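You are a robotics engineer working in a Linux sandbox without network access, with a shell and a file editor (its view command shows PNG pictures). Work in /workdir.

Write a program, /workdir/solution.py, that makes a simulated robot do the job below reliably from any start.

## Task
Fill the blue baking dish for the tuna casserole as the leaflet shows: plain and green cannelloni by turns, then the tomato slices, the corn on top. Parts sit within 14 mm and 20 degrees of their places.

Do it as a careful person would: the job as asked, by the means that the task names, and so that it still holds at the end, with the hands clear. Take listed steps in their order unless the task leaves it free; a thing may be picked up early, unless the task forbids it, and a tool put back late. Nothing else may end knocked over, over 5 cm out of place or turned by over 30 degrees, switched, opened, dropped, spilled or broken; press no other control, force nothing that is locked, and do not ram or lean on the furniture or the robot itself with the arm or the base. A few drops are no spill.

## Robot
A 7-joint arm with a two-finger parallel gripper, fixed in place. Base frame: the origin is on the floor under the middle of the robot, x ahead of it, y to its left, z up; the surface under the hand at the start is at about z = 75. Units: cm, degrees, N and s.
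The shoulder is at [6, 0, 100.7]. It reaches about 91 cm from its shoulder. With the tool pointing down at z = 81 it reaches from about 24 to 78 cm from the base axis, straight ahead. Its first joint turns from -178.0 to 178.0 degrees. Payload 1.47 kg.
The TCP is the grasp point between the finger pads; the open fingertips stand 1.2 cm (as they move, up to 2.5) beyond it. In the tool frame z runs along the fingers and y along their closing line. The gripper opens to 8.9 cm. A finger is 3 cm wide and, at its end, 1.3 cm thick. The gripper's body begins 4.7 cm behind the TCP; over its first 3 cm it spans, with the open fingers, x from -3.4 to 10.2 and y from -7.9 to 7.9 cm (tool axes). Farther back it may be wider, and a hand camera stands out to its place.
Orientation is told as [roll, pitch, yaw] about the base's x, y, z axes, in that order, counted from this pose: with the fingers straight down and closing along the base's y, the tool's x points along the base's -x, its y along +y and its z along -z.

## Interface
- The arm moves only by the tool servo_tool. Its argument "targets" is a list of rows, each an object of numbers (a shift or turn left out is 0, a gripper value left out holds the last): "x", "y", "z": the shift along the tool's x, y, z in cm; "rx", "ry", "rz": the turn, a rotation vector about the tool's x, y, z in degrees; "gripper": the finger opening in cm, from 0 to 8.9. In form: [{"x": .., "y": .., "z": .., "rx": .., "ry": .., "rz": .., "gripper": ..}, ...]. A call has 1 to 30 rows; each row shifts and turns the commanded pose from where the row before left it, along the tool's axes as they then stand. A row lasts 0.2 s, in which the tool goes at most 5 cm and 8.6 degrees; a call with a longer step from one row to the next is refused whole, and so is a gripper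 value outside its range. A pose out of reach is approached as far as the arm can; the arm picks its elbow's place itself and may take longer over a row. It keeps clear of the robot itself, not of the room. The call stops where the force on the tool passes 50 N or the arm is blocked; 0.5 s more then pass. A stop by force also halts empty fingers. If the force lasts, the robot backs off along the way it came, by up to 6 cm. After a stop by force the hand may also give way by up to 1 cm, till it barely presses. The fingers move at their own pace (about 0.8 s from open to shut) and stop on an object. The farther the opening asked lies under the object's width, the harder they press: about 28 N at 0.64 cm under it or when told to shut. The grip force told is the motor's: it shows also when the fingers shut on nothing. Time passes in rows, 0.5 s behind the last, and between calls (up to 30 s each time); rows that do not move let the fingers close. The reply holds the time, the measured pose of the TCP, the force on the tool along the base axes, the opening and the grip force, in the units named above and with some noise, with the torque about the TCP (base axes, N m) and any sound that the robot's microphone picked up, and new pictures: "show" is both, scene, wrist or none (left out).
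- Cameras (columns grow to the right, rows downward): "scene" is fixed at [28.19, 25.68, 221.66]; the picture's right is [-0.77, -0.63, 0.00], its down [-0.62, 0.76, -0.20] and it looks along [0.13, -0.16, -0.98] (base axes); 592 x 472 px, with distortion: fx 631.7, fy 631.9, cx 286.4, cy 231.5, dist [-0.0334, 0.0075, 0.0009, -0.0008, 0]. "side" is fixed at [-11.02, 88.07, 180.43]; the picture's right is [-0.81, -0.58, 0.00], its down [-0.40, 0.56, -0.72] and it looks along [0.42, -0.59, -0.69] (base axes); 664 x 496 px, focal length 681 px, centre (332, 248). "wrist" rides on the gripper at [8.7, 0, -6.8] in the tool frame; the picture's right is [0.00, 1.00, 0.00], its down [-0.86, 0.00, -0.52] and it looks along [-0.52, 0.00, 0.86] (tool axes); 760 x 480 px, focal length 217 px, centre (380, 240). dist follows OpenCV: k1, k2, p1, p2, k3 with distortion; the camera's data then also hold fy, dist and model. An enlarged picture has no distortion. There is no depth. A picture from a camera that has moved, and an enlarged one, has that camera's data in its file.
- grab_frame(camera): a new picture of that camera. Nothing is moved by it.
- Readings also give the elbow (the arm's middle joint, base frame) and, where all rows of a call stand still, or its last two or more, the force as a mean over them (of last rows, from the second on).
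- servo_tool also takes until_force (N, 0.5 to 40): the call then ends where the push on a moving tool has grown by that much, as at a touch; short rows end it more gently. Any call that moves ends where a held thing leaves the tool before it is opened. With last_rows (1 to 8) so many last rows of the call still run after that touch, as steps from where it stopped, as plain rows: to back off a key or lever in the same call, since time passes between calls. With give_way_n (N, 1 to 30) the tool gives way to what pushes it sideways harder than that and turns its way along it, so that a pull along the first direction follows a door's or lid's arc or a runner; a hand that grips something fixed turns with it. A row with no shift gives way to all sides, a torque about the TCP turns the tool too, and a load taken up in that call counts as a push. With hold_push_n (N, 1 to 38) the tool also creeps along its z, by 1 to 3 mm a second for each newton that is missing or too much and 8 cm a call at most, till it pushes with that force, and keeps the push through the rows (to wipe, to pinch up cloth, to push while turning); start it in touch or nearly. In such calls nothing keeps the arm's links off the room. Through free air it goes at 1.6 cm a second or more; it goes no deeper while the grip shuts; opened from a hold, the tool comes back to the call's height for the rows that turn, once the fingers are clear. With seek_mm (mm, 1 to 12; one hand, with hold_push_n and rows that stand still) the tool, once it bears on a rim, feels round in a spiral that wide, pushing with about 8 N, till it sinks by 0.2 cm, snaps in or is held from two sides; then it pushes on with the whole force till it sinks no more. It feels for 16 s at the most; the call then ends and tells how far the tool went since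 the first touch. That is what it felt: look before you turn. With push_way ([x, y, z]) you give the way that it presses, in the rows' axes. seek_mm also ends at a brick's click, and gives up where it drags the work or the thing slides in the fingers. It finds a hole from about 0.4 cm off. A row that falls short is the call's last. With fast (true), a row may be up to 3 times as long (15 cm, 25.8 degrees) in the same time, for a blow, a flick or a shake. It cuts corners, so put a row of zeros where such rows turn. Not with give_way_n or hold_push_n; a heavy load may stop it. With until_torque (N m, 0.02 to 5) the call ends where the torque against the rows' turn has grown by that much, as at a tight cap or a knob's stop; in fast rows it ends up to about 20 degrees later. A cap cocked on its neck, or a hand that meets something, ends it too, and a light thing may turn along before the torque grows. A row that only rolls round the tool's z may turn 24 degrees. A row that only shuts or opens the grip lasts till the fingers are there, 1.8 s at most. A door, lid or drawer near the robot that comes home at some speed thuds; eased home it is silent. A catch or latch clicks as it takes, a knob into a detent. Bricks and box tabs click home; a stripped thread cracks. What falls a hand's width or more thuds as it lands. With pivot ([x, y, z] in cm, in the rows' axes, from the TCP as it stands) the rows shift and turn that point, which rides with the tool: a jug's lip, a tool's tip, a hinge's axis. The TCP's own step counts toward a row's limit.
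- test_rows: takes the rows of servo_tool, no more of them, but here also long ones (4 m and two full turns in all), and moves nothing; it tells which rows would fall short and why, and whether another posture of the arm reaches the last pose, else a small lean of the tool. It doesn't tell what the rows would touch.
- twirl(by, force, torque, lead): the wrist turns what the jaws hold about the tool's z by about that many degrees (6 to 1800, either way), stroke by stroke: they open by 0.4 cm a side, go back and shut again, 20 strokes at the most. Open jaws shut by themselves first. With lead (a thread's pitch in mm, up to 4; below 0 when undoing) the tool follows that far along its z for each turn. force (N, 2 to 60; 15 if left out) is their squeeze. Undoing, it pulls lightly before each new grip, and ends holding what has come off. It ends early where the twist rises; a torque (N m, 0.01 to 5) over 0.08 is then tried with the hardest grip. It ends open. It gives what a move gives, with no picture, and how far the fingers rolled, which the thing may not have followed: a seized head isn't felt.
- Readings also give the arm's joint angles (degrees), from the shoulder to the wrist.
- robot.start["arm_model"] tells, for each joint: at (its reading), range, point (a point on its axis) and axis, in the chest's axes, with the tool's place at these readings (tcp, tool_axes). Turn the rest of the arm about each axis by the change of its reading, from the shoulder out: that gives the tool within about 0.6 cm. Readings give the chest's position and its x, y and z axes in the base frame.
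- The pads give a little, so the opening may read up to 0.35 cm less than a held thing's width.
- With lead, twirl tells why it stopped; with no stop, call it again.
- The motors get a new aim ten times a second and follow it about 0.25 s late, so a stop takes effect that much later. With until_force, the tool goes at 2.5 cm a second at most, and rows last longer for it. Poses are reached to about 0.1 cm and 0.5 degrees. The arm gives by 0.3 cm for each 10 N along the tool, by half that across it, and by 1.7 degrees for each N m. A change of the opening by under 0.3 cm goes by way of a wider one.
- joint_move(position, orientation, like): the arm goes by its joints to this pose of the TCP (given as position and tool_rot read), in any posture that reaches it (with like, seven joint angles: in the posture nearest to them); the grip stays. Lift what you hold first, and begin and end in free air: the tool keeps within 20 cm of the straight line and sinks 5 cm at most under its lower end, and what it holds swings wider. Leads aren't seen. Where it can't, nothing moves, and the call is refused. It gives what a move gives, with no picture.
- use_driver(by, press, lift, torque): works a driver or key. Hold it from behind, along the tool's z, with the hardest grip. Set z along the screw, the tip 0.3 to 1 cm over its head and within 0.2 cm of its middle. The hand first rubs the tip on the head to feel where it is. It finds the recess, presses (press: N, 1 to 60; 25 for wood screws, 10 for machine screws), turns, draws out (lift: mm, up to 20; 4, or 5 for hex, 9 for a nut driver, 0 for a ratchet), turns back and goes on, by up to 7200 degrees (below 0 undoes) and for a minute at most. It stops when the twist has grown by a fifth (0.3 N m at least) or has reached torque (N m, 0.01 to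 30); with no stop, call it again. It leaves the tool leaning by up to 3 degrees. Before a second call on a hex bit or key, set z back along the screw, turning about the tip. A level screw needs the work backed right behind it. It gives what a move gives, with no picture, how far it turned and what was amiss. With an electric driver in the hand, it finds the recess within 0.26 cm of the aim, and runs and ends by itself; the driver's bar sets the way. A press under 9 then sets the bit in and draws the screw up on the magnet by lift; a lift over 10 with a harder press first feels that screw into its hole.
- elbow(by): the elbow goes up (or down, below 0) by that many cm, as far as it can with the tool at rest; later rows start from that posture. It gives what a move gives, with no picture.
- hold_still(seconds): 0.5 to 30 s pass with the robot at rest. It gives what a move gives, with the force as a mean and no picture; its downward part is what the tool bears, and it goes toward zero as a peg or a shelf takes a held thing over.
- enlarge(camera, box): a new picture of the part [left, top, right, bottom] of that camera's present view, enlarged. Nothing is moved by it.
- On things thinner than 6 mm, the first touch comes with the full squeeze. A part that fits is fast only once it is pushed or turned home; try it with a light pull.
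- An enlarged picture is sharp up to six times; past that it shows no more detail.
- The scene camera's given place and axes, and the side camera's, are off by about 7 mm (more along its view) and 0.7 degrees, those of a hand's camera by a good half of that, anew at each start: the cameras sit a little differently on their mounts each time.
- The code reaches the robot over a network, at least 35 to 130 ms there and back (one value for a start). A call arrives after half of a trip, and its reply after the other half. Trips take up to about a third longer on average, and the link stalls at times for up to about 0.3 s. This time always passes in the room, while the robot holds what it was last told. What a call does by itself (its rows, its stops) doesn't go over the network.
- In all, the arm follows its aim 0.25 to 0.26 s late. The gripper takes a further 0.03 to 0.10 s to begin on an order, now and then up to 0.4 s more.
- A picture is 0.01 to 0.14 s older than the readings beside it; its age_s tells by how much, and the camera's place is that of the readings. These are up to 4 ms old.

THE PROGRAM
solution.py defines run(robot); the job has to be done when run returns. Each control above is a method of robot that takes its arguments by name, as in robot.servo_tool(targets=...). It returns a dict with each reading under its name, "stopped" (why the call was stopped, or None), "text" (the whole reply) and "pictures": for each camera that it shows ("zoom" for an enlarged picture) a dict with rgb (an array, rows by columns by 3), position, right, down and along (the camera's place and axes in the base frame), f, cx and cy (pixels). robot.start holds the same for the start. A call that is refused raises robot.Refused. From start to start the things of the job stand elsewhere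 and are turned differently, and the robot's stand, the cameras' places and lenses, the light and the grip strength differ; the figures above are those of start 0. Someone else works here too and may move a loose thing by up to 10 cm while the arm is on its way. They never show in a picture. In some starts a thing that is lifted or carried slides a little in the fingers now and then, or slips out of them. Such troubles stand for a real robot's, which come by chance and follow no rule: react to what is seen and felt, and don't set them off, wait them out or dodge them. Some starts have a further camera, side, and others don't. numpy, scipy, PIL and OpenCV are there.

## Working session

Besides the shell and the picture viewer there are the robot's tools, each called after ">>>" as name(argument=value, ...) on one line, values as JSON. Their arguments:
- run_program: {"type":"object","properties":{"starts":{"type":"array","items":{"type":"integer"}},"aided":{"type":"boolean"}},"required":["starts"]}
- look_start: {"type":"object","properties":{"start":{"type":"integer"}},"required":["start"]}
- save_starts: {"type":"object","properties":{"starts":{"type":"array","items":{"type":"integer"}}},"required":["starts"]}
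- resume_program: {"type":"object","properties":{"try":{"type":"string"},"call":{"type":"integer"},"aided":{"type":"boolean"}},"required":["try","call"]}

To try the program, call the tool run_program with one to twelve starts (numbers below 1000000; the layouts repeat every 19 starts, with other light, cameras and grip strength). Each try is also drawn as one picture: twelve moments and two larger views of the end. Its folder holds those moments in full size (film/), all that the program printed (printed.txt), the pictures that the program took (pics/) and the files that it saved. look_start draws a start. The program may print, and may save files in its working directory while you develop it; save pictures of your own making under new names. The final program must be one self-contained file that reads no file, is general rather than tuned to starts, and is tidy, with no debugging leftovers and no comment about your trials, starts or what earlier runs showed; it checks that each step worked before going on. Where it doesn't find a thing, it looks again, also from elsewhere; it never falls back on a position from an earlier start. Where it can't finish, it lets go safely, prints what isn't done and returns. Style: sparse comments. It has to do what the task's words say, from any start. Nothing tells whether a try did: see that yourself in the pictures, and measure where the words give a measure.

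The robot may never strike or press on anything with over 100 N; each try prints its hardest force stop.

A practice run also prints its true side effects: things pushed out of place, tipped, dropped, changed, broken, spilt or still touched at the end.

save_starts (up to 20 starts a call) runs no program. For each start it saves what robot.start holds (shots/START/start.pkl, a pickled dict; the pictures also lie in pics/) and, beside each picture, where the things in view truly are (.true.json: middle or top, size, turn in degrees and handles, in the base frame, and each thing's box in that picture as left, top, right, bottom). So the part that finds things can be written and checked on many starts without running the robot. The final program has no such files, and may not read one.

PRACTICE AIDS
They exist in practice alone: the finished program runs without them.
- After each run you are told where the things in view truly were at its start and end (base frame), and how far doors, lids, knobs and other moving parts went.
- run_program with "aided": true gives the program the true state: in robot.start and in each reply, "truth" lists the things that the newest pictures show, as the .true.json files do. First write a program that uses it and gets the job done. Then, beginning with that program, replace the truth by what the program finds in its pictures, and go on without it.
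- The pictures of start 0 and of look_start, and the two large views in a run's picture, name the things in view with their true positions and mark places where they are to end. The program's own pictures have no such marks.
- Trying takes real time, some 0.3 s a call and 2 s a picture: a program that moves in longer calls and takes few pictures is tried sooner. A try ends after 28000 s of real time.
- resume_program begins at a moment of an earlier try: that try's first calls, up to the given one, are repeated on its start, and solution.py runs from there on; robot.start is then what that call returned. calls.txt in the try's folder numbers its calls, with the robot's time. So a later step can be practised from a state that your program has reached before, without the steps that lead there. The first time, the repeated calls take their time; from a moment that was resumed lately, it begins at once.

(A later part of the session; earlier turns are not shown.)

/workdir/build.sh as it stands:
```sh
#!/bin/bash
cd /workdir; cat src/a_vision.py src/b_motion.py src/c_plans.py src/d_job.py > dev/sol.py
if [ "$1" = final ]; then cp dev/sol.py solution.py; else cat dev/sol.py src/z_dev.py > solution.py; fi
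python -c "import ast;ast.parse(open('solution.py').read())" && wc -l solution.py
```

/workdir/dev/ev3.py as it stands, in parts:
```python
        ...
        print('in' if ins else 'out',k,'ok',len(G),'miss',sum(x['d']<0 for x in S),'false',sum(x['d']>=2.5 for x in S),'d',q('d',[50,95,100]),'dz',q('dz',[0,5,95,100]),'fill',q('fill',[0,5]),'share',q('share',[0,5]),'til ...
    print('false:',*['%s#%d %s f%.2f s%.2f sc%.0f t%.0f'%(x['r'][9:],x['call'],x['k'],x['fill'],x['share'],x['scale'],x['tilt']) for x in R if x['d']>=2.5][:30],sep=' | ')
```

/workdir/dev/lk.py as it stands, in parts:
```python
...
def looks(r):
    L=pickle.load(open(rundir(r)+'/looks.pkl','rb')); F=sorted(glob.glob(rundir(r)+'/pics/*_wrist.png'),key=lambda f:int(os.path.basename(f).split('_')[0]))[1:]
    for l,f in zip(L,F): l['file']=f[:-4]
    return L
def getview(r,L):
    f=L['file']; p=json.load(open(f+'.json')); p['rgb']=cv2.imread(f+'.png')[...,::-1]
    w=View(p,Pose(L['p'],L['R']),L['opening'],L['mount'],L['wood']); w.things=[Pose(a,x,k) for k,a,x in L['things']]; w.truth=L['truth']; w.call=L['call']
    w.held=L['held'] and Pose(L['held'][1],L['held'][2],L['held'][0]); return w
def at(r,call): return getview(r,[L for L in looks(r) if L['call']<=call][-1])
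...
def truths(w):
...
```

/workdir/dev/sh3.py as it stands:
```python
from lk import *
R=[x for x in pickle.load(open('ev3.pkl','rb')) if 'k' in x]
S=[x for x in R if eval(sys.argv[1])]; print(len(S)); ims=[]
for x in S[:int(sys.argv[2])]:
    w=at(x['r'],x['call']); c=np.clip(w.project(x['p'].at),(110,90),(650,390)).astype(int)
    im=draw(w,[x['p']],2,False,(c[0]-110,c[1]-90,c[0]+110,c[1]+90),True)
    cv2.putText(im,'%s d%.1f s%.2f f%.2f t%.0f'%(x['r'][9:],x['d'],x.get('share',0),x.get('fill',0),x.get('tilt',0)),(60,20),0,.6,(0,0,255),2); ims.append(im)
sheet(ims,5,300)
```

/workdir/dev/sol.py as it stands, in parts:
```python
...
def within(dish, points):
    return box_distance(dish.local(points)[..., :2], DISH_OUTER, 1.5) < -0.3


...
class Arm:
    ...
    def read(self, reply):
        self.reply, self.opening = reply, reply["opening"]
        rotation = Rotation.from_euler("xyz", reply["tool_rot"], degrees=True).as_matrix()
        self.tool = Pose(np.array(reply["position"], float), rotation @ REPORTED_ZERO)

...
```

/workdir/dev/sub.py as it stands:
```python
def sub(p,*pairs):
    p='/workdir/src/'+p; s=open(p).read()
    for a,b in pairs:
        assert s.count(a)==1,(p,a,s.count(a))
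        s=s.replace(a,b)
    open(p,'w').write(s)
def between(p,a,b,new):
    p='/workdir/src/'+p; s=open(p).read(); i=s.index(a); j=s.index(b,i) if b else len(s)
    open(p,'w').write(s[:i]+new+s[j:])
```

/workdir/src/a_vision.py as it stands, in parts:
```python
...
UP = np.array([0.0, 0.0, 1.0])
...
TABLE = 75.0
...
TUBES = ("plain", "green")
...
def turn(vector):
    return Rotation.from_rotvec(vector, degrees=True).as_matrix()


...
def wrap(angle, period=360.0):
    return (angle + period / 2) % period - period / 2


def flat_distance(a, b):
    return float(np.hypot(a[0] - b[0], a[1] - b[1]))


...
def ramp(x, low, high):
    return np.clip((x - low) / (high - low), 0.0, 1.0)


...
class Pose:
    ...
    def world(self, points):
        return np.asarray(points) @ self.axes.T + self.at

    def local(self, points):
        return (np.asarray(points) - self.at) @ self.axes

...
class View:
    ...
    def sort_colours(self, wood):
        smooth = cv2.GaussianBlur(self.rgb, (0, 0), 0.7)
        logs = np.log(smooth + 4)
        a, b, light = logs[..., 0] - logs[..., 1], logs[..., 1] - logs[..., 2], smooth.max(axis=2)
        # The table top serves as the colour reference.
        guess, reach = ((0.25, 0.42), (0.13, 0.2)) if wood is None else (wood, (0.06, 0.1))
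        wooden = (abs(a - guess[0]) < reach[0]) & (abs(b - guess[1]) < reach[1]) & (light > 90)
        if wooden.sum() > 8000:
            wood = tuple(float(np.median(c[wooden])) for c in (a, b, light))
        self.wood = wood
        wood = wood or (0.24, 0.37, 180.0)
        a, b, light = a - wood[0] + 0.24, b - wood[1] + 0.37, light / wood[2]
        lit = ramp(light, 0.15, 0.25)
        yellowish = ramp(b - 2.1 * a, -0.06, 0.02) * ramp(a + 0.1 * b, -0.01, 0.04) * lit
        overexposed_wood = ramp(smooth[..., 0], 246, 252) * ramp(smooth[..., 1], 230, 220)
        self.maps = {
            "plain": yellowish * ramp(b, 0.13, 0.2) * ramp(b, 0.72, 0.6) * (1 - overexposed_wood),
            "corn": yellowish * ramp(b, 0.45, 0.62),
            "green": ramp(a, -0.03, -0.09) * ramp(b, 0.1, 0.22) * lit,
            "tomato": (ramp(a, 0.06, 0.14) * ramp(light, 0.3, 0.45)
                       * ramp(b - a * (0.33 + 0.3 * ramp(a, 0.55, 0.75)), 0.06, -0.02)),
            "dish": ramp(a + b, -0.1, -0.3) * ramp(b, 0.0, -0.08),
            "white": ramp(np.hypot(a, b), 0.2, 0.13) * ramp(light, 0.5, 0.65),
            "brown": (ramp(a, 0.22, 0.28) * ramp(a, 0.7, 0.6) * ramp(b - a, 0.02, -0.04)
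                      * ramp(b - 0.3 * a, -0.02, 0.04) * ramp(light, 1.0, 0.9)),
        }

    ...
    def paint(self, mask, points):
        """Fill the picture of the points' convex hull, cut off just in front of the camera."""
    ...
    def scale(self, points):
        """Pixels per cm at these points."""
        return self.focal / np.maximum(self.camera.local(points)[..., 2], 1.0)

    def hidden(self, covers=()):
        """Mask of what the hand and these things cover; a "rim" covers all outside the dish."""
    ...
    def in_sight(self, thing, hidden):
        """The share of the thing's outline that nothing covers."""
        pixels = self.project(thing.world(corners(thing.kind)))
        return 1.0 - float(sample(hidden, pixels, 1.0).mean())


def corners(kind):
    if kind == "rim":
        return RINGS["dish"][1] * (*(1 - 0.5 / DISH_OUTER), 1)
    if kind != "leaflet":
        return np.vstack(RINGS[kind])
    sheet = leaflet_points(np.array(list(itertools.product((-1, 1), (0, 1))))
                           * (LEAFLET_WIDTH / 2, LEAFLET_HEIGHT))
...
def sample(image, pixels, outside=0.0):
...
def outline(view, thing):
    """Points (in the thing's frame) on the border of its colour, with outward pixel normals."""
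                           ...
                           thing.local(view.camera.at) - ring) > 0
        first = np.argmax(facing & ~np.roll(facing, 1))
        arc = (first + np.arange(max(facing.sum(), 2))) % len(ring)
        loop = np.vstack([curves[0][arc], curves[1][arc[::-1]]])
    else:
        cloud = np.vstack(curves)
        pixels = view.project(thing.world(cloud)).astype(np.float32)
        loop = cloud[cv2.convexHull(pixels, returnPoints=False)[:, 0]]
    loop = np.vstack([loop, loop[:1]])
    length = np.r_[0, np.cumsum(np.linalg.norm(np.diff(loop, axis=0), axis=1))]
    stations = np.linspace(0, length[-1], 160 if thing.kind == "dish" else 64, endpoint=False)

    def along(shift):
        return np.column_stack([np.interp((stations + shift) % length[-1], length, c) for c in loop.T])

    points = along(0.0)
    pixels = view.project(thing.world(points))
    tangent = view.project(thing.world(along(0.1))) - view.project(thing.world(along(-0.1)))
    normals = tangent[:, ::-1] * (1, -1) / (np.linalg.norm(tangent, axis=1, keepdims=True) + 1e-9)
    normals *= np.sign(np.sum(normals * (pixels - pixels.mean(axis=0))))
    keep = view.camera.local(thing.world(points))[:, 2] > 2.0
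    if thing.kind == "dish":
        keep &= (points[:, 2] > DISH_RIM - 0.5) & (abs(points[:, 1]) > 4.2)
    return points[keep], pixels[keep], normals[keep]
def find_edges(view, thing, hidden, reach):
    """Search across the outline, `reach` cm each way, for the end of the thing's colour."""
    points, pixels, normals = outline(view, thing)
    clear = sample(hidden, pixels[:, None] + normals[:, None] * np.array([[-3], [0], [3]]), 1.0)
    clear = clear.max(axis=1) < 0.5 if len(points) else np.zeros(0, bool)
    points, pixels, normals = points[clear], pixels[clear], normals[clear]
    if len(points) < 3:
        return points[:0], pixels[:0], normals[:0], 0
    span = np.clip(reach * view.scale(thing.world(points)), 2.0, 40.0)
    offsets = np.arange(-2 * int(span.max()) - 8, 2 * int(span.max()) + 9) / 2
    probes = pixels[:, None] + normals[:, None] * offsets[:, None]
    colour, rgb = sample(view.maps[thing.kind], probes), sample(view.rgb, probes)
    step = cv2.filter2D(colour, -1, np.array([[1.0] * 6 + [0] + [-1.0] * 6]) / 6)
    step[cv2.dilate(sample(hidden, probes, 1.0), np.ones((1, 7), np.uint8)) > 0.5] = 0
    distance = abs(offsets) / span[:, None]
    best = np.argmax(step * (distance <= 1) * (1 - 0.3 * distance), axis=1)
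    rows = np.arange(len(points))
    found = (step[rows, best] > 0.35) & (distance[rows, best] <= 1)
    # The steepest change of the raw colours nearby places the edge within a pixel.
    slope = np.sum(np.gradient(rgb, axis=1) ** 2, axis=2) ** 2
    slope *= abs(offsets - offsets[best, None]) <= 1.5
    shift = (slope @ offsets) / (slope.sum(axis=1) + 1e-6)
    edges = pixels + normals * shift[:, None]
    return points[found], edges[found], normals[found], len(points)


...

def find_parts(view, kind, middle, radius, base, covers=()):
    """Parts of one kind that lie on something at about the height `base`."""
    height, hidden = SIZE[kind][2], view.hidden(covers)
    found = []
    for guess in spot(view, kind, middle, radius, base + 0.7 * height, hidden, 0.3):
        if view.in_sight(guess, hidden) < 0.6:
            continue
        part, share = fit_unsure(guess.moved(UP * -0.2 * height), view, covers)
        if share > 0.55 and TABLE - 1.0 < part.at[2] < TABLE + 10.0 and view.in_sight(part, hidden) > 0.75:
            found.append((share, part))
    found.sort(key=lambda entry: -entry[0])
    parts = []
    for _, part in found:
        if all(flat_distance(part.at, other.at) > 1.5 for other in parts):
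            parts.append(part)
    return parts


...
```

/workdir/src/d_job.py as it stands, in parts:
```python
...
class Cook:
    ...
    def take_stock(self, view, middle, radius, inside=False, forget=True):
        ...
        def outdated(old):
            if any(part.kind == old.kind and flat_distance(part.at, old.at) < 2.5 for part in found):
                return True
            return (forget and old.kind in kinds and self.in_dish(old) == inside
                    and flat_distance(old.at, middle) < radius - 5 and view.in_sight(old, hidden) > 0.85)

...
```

View /workdir/view/a.png

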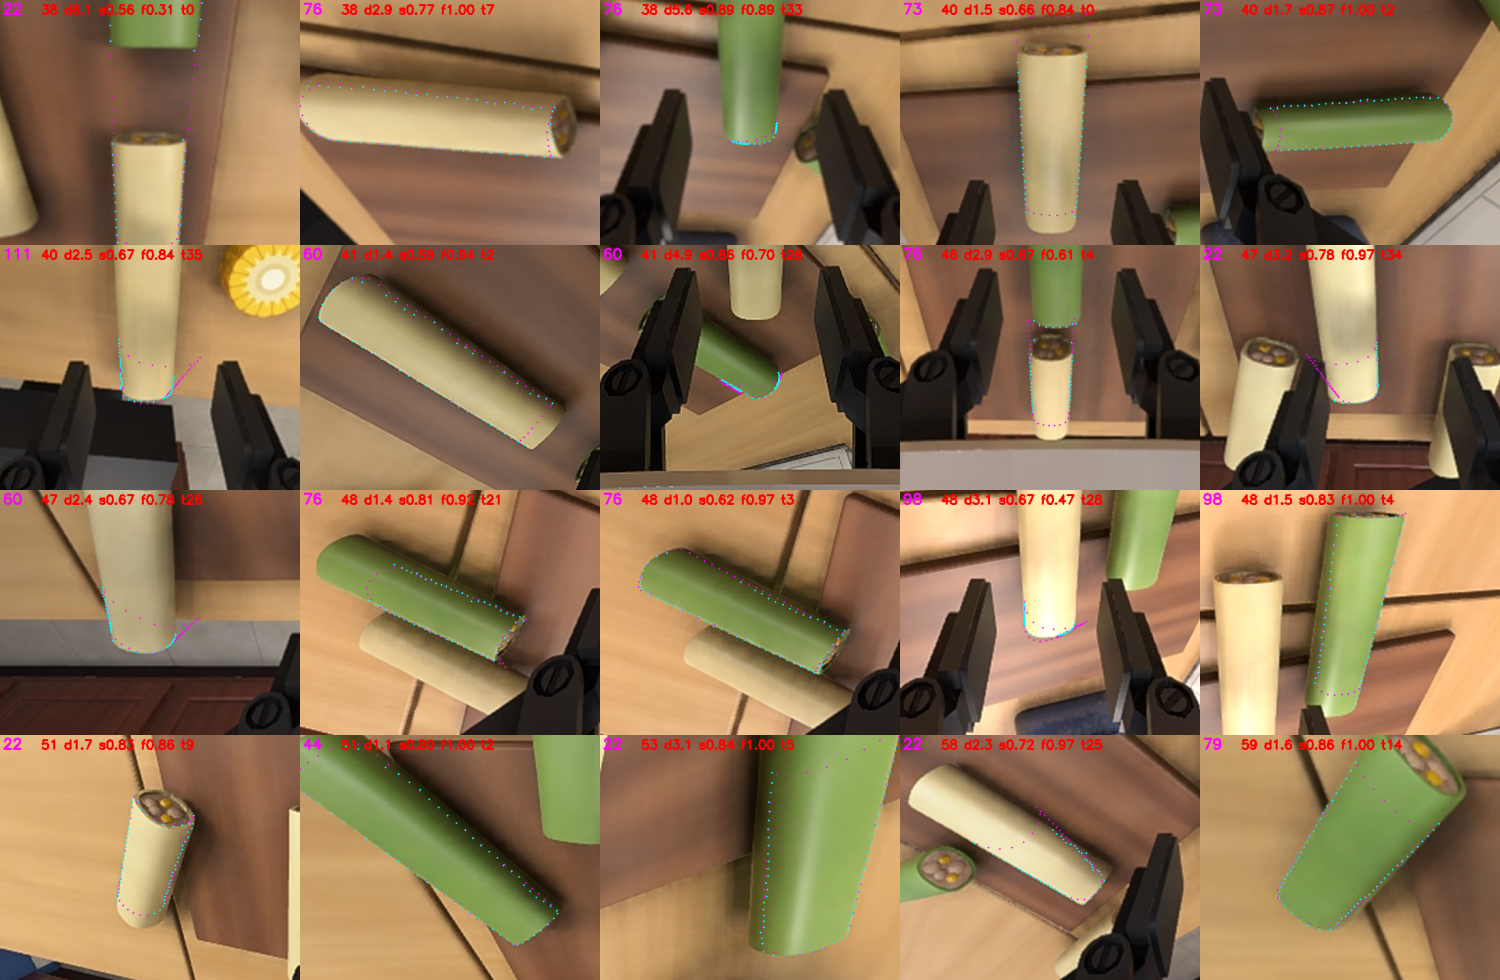

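```bash
cd /workdir/dev; python - <<'E'
from sub import *
sub('a_vision.py',
('''    loop = np.vstack([loop, loop[:1]])
    length = np.r_[0, np.cumsum(np.linalg.norm(np.diff(loop, axis=0), axis=1))]
''','''    loop = np.vstack([loop, loop[:1]])
    strides = np.diff(loop, axis=0)
    if thing.kind != "dish":
        # Foreshortened stretches get fewer points.
        sight_line = thing.local(view.camera.at) / np.linalg.norm(view.camera.at - thing.at)
        strides = strides - 0.9 * np.outer(strides @ sight_line, sight_line)
    length = np.r_[0, np.cumsum(np.linalg.norm(strides, axis=1))]
'''),
('''    span = np.clip(reach * view.scale(thing.world(points)), 2.0, 40.0)
''','''    # A tube's place along its length is the least sure, so its ends are sought farther off.
    stretch = 1.0 + 1.2 * ((thing.kind in TUBES and reach > 0.5) & (abs(points[:, 0]) > 5.2))
    span = np.clip(reach * stretch * view.scale(thing.world(points)), 2.0, 50.0)
'''),
('''    return points[found], edges[found], normals[found], len(points)
''','''    return points[found], edges[found], (normals / stretch[:, None])[found], len(points)
'''),
('''        return 1.0 - float(sample(hidden, pixels, 1.0).mean())
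''','''        return 1.0 - float(sample(hidden, pixels, 1.0).mean())

    def filled(self, part, hidden):
        """The share of the part's picture that has its colour."""
        patch = np.zeros_like(hidden)
        self.paint(patch, part.world(corners(part.kind) * 0.85))
        patch *= 1 - hidden
        return float(np.sum(self.maps[part.kind] * patch) / max(patch.sum(), 1.0))
'''),
('''        if share > 0.55 and TABLE - 1.0 < part.at[2] < TABLE + 10.0 and view.in_sight(part, hidden) > 0.75:
''','''        if (share > 0.55 and TABLE - 1.0 < part.at[2] < TABLE + 10.0 and view.in_sight(part, hidden) > 0.75
                and view.filled(part, hidden) > (0.7 if kind in TUBES else 0.3)):
'''),
('''        if all(flat_distance(part.at, other.at) > 1.5 for other in parts):
''','''        if not any(coincide(part, other, 1.5) for other in parts):
'''),
('''def find_parts(''','''def coincide(part, other, within_reach):
    """Whether two sightings are of the same part."""
    along, across = abs((other.at - part.at) @ turn(UP * part.yaw))[:2]
    if part.kind in TUBES and abs(wrap(part.yaw - other.yaw, 180)) < 30:
        along = max(0.0, along - 4.0)
    return part.kind == other.kind and np.hypot(along, across) < within_reach


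def find_parts('''))
sub('d_job.py',('''if any(part.kind == old.kind and flat_distance(part.at, old.at) < 2.5 for part in found):''','''if any(coincide(part, old, 2.5) for part in found):'''))
s=open('/workdir/src/a_vision.py').read().replace('within_reach','distance'); open('/workdir/src/a_vision.py','w').write(s)
E
cd ..; ./build.sh; cd dev; sed -i "s/for x in R if x\['d'\]>=2.5\]/for x in R if x['d']>=2.5 and (x['k'] in TUBES or x['share']<.85)]/" ev3.py; export OMP_NUM_THREADS=1 OPENBLAS_NUM_THREADS=1; python ev3.py 3 009 010;  python sh3.py "x['k'] in TUBES and (x['d']>0.8 or x['d']<0)" 15
```

```text
1441 solution.py
views 278 time mean 0.6 max 3.1
out plain ok 48 miss 1 false 3 d [0.15 0.76 1.68] dz [-1.07 -0.61  0.15  0.34] fill [0.72 0.9 ] share [0.66 0.76] tilt>20 0
out green ok 69 miss 0 false 3 d [0.15 1.58 2.22] dz [-1.58 -0.73  0.21  0.4 ] fill [0.9  0.93] share [0.66 0.74] tilt>20 2
out tomato ok 93 miss 0 false 24 d [0.15 0.31 0.51] dz [-0.78 -0.31  0.03  0.1 ] fill [0.58 0.76] share [0.61 0.9 ] tilt>20 0
out corn ok 109 miss 0 false 51 d [0.17 0.34 0.96] dz [-0.28 -0.16  0.19  0.73] fill [0.43 0.48] share [0.69 0.98] tilt>20 0
in plain ok 96 miss 0 false 0 d [0.17 0.26 0.31] dz [-0.24 -0.18  0.32  0.48] fill [0.96 1.  ] share [0.89 0.95] tilt>20 0
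in green ok 81 miss 0 false 0 d [0.18 0.27 0.47] dz [-0.34  0.08  0.56  0.84] fill [0.99 1.  ] share [0.88 0.92] tilt>20 0
in tomato ok 99 miss 1 false 14 d [0.18 0.37 0.44] dz [-0.3  -0.23  0.07  0.22] fill [0.43 0.69] share [0.75 0.88] tilt>20 0
in corn ok 65 miss 0 false 23 d [0.14 0.24 0.28] dz [-0.14 -0.09  0.19  0.23] fill [0.41 0.46] share [0.95 0.97] tilt>20 0
false: | 38#76 plain f1.00 s0.77 sc13 t8 | 38#76 green f0.88 s0.69 sc12 t34 | 41#60 plain f0.98 s0.69 sc12 t3 | 48#237 tomato f0.74 s0.84 sc11 t5 | 51#22 plain f0.93 s0.81 sc10 t4 | 53#22 green f1.00 s0.81 sc15 t6 | 65#195 corn f0.71 s0.81 sc13 t2 | 67#39 green f0.91 s0.77 sc7 t8
16
```

View /workdir/view/a.png

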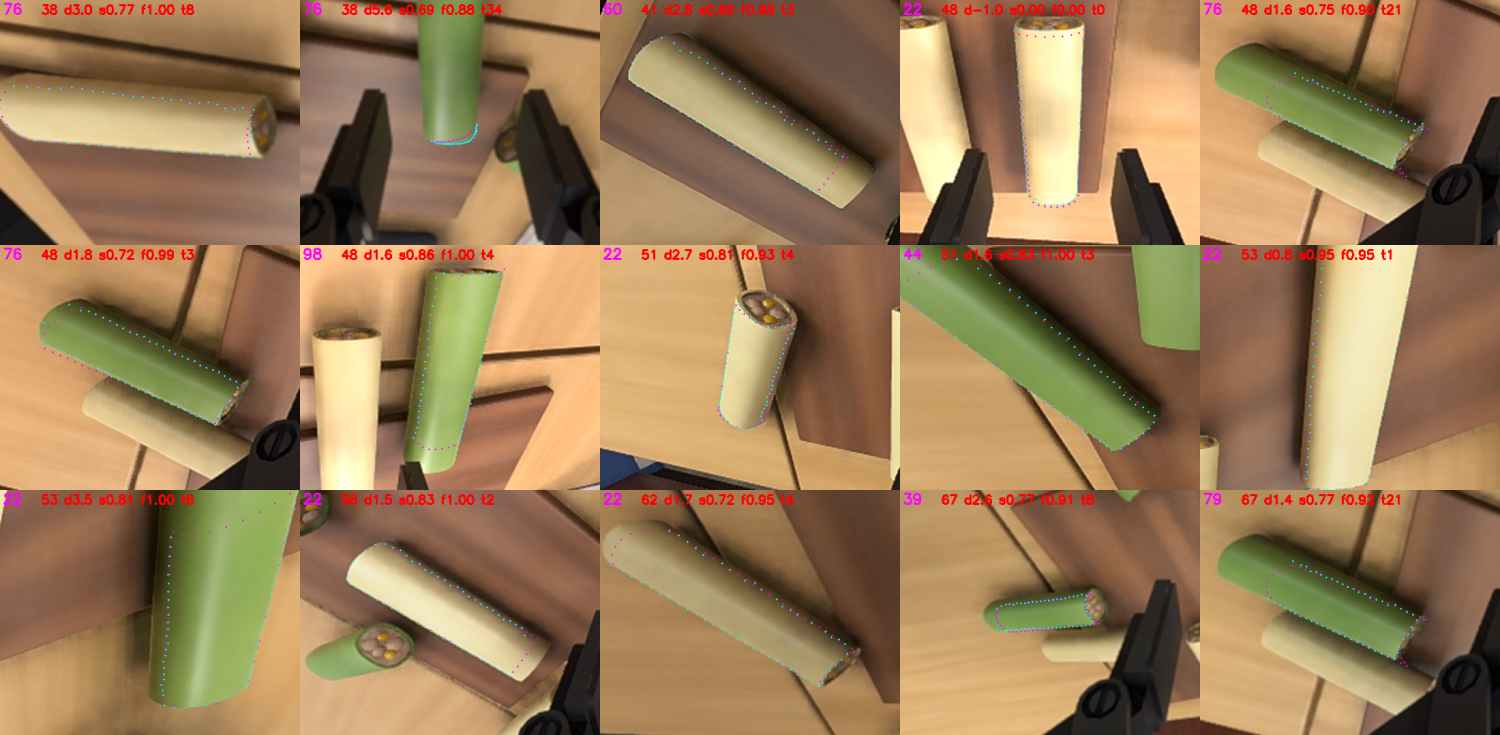

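```bash
cd /workdir/dev; cat > col.py <<'E'
from lk import *
D={}
for d in sorted(glob.glob('/workdir/runs/0[01][09]*')):
    if not os.path.exists(d+'/looks.pkl'): continue
    for L in looks(d)[7:30:2]:
        w=getview(d,L)
        if w.held: continue
        dish=[t for t in w.things if t.kind=='dish'][0]
        sm=cv2.GaussianBlur(w.rgb,(0,0),.7); lg=np.log(sm+4); F=np.dstack([lg[...,0]-lg[...,1]-w.wood[0]+.24,lg[...,1]-lg[...,2]-w.wood[1]+.37,sm.max(2)/w.wood[2]])
        T=[t for t in truths(w) if t.kind in TUBES]; hid=w.hidden([dish])
        for t in T:
            if t.t['tilt']%180>2 or w.scale(t.at)<9 or within(dish,t.at): continue
            h=np.maximum(hid,w.hidden([o for o in T if o is not t]))
            P,px,n=outline(w,t); k=abs(P[:,0])<5
            if not k.any(): continue
            s=w.scale(t.world(P[k]))[:,None]
            for name,offs in (('in',(-.3,-.45)),('out',(.3,.5,.8))):
                for o in offs:
                    q=px[k]+n[k]*s*o; ok=sample(h,q,1.)<.1; D.setdefault((t.kind,name),[]).append(sample(F,q)[ok])
D={k:np.vstack(v) for k,v in D.items()}; pickle.dump(D,open('col.pkl','wb'))
im=np.full((520,1500,3),255,np.uint8)
for j,(lo,hi) in enumerate(((0,.45),(.45,.7),(.7,9))):
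    P=lambda a,b:(int(j*500+(a+.4)*450),int(500-b*400))
    for x in np.arange(-.4,.7,.1): cv2.line(im,P(x,0),P(x,1.2),(225,)*3); cv2.putText(im,'%.1f'%x,(P(x,0)[0],515),0,.35,(0,0,0))
    for y in np.arange(0,1.25,.2): cv2.line(im,P(-.4,y),P(.65,y),(225,)*3); cv2.putText(im,'%.1f'%y,P(-.4,y),0,.35,(0,0,0))
    A=[(v,c) for (k,n),V in D.items() for c in [{('plain','in'):(0,170,255),('green','in'):(0,170,0),('plain','out'):(200,0,200),('green','out'):(200,60,0)}[k,n]] for v in V[(V[:,2]>lo)&(V[:,2]<=hi)][:9000]]
    for i in np.random.permutation(len(A)): v,c=A[i]; cv2.circle(im,P(np.clip(v[0],-.4,.65),v[1]),1,c,-1)
    cv2.line(im,P(0,0),P(.55,1.13),(0,0,0))
cv2.imwrite('/workdir/view/a.png',im)
E
python col.py
```

```text
(no output)
```

View /workdir/view/a.png

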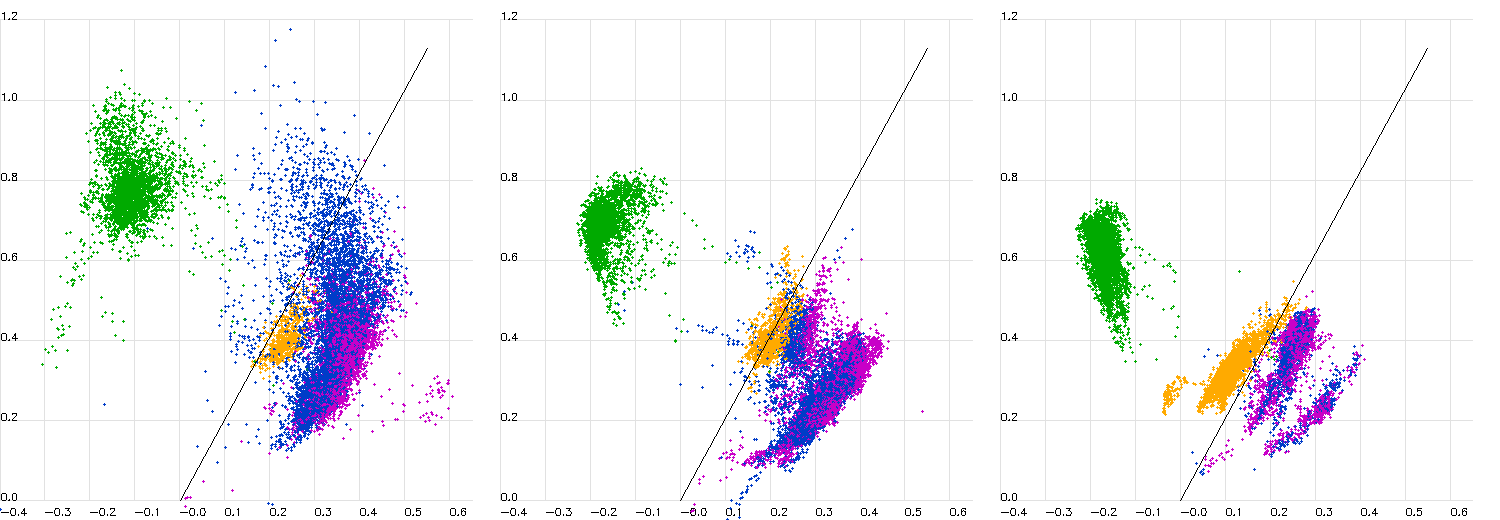

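```bash
cd /workdir/dev; python - <<'E'
from sub import *
between('a_vision.py','        lit = ramp(light, 0.15, 0.25)','            "tomato": (ramp','''        # Shaded flanks take on the table's hue.
        lit, shade = ramp(light, 0.12, 0.2), ramp(light, 0.8, 0.4)
        warm = ramp(a + 0.1 * b, -0.01, 0.04) * lit
        overexposed_wood = ramp(smooth[..., 0], 246, 252) * ramp(smooth[..., 1], 230, 220)
        green = ramp(a - 0.13 * shade * ramp(b, 0.45, 0.65), -0.03, -0.09) * ramp(b, 0.1, 0.22) * lit
        self.maps = {
            "plain": (warm * ramp(b - 2.1 * a + 0.13 * shade, -0.06, 0.02) * ramp(b, 0.13, 0.2)
                      * ramp(b, 0.72, 0.6) * (1 - overexposed_wood)),
            "corn": warm * ramp(b - 2.1 * a, -0.06, 0.02) * ramp(b, 0.45, 0.62) * (1 - green),
            "green": green,
''')
sub('a_vision.py',('''        """The share of the part's picture that has its colour."""''','''        """The share of the part's picture that has its colour, or glare."""'''),
('''        return float(np.sum(self.maps[part.kind] * patch) / max(patch.sum(), 1.0))''','''        return float(np.sum(np.maximum(self.maps[part.kind], self.maps["white"]) * patch) / max(patch.sum(), 1.0))'''))
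E
cd ..; ./build.sh; cd dev; export OMP_NUM_THREADS=1 OPENBLAS_NUM_THREADS=1; python ev3.py 3 009 010;  python sh3.py "x['k'] in TUBES and (x['d']>0.8 or x['d']<0)" 10
```

```text
1444 solution.py
views 278 time mean 0.6 max 2.5
out plain ok 50 miss 1 false 1 d [0.16 0.51 0.64] dz [-0.35 -0.17  0.25  0.45] fill [0.73 0.87] share [0.61 0.86] tilt>20 0
out green ok 72 miss 0 false 1 d [0.14 0.4  0.99] dz [-0.56 -0.19  0.21  0.35] fill [0.84 0.97] share [0.75 0.94] tilt>20 0
out tomato ok 93 miss 0 false 24 d [0.15 0.31 0.51] dz [-0.78 -0.31  0.03  0.1 ] fill [0.58 0.76] share [0.61 0.9 ] tilt>20 0
out corn ok 109 miss 0 false 51 d [0.17 0.34 0.96] dz [-0.28 -0.16  0.19  0.73] fill [0.43 0.48] share [0.69 0.98] tilt>20 0
in plain ok 96 miss 0 false 0 d [0.17 0.25 0.31] dz [-0.24 -0.18  0.35  0.48] fill [0.96 1.  ] share [0.91 0.95] tilt>20 0
in green ok 81 miss 0 false 0 d [0.19 0.28 0.47] dz [-0.23  0.17  0.55  0.84] fill [1. 1.] share [0.81 0.92] tilt>20 0
in tomato ok 99 miss 1 false 14 d [0.18 0.37 0.44] dz [-0.3  -0.23  0.07  0.22] fill [0.43 0.69] share [0.75 0.88] tilt>20 0
in corn ok 65 miss 0 false 23 d [0.14 0.24 0.28] dz [-0.15 -0.09  0.19  0.23] fill [0.41 0.46] share [0.95 0.98] tilt>20 0
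false: | 38#76 green f0.89 s0.69 sc12 t34 | 48#237 tomato f0.74 s0.84 sc11 t5 | 65#195 corn f0.71 s0.81 sc13 t2 | 67#139 plain f0.96 s0.77 sc11 t29
6
```

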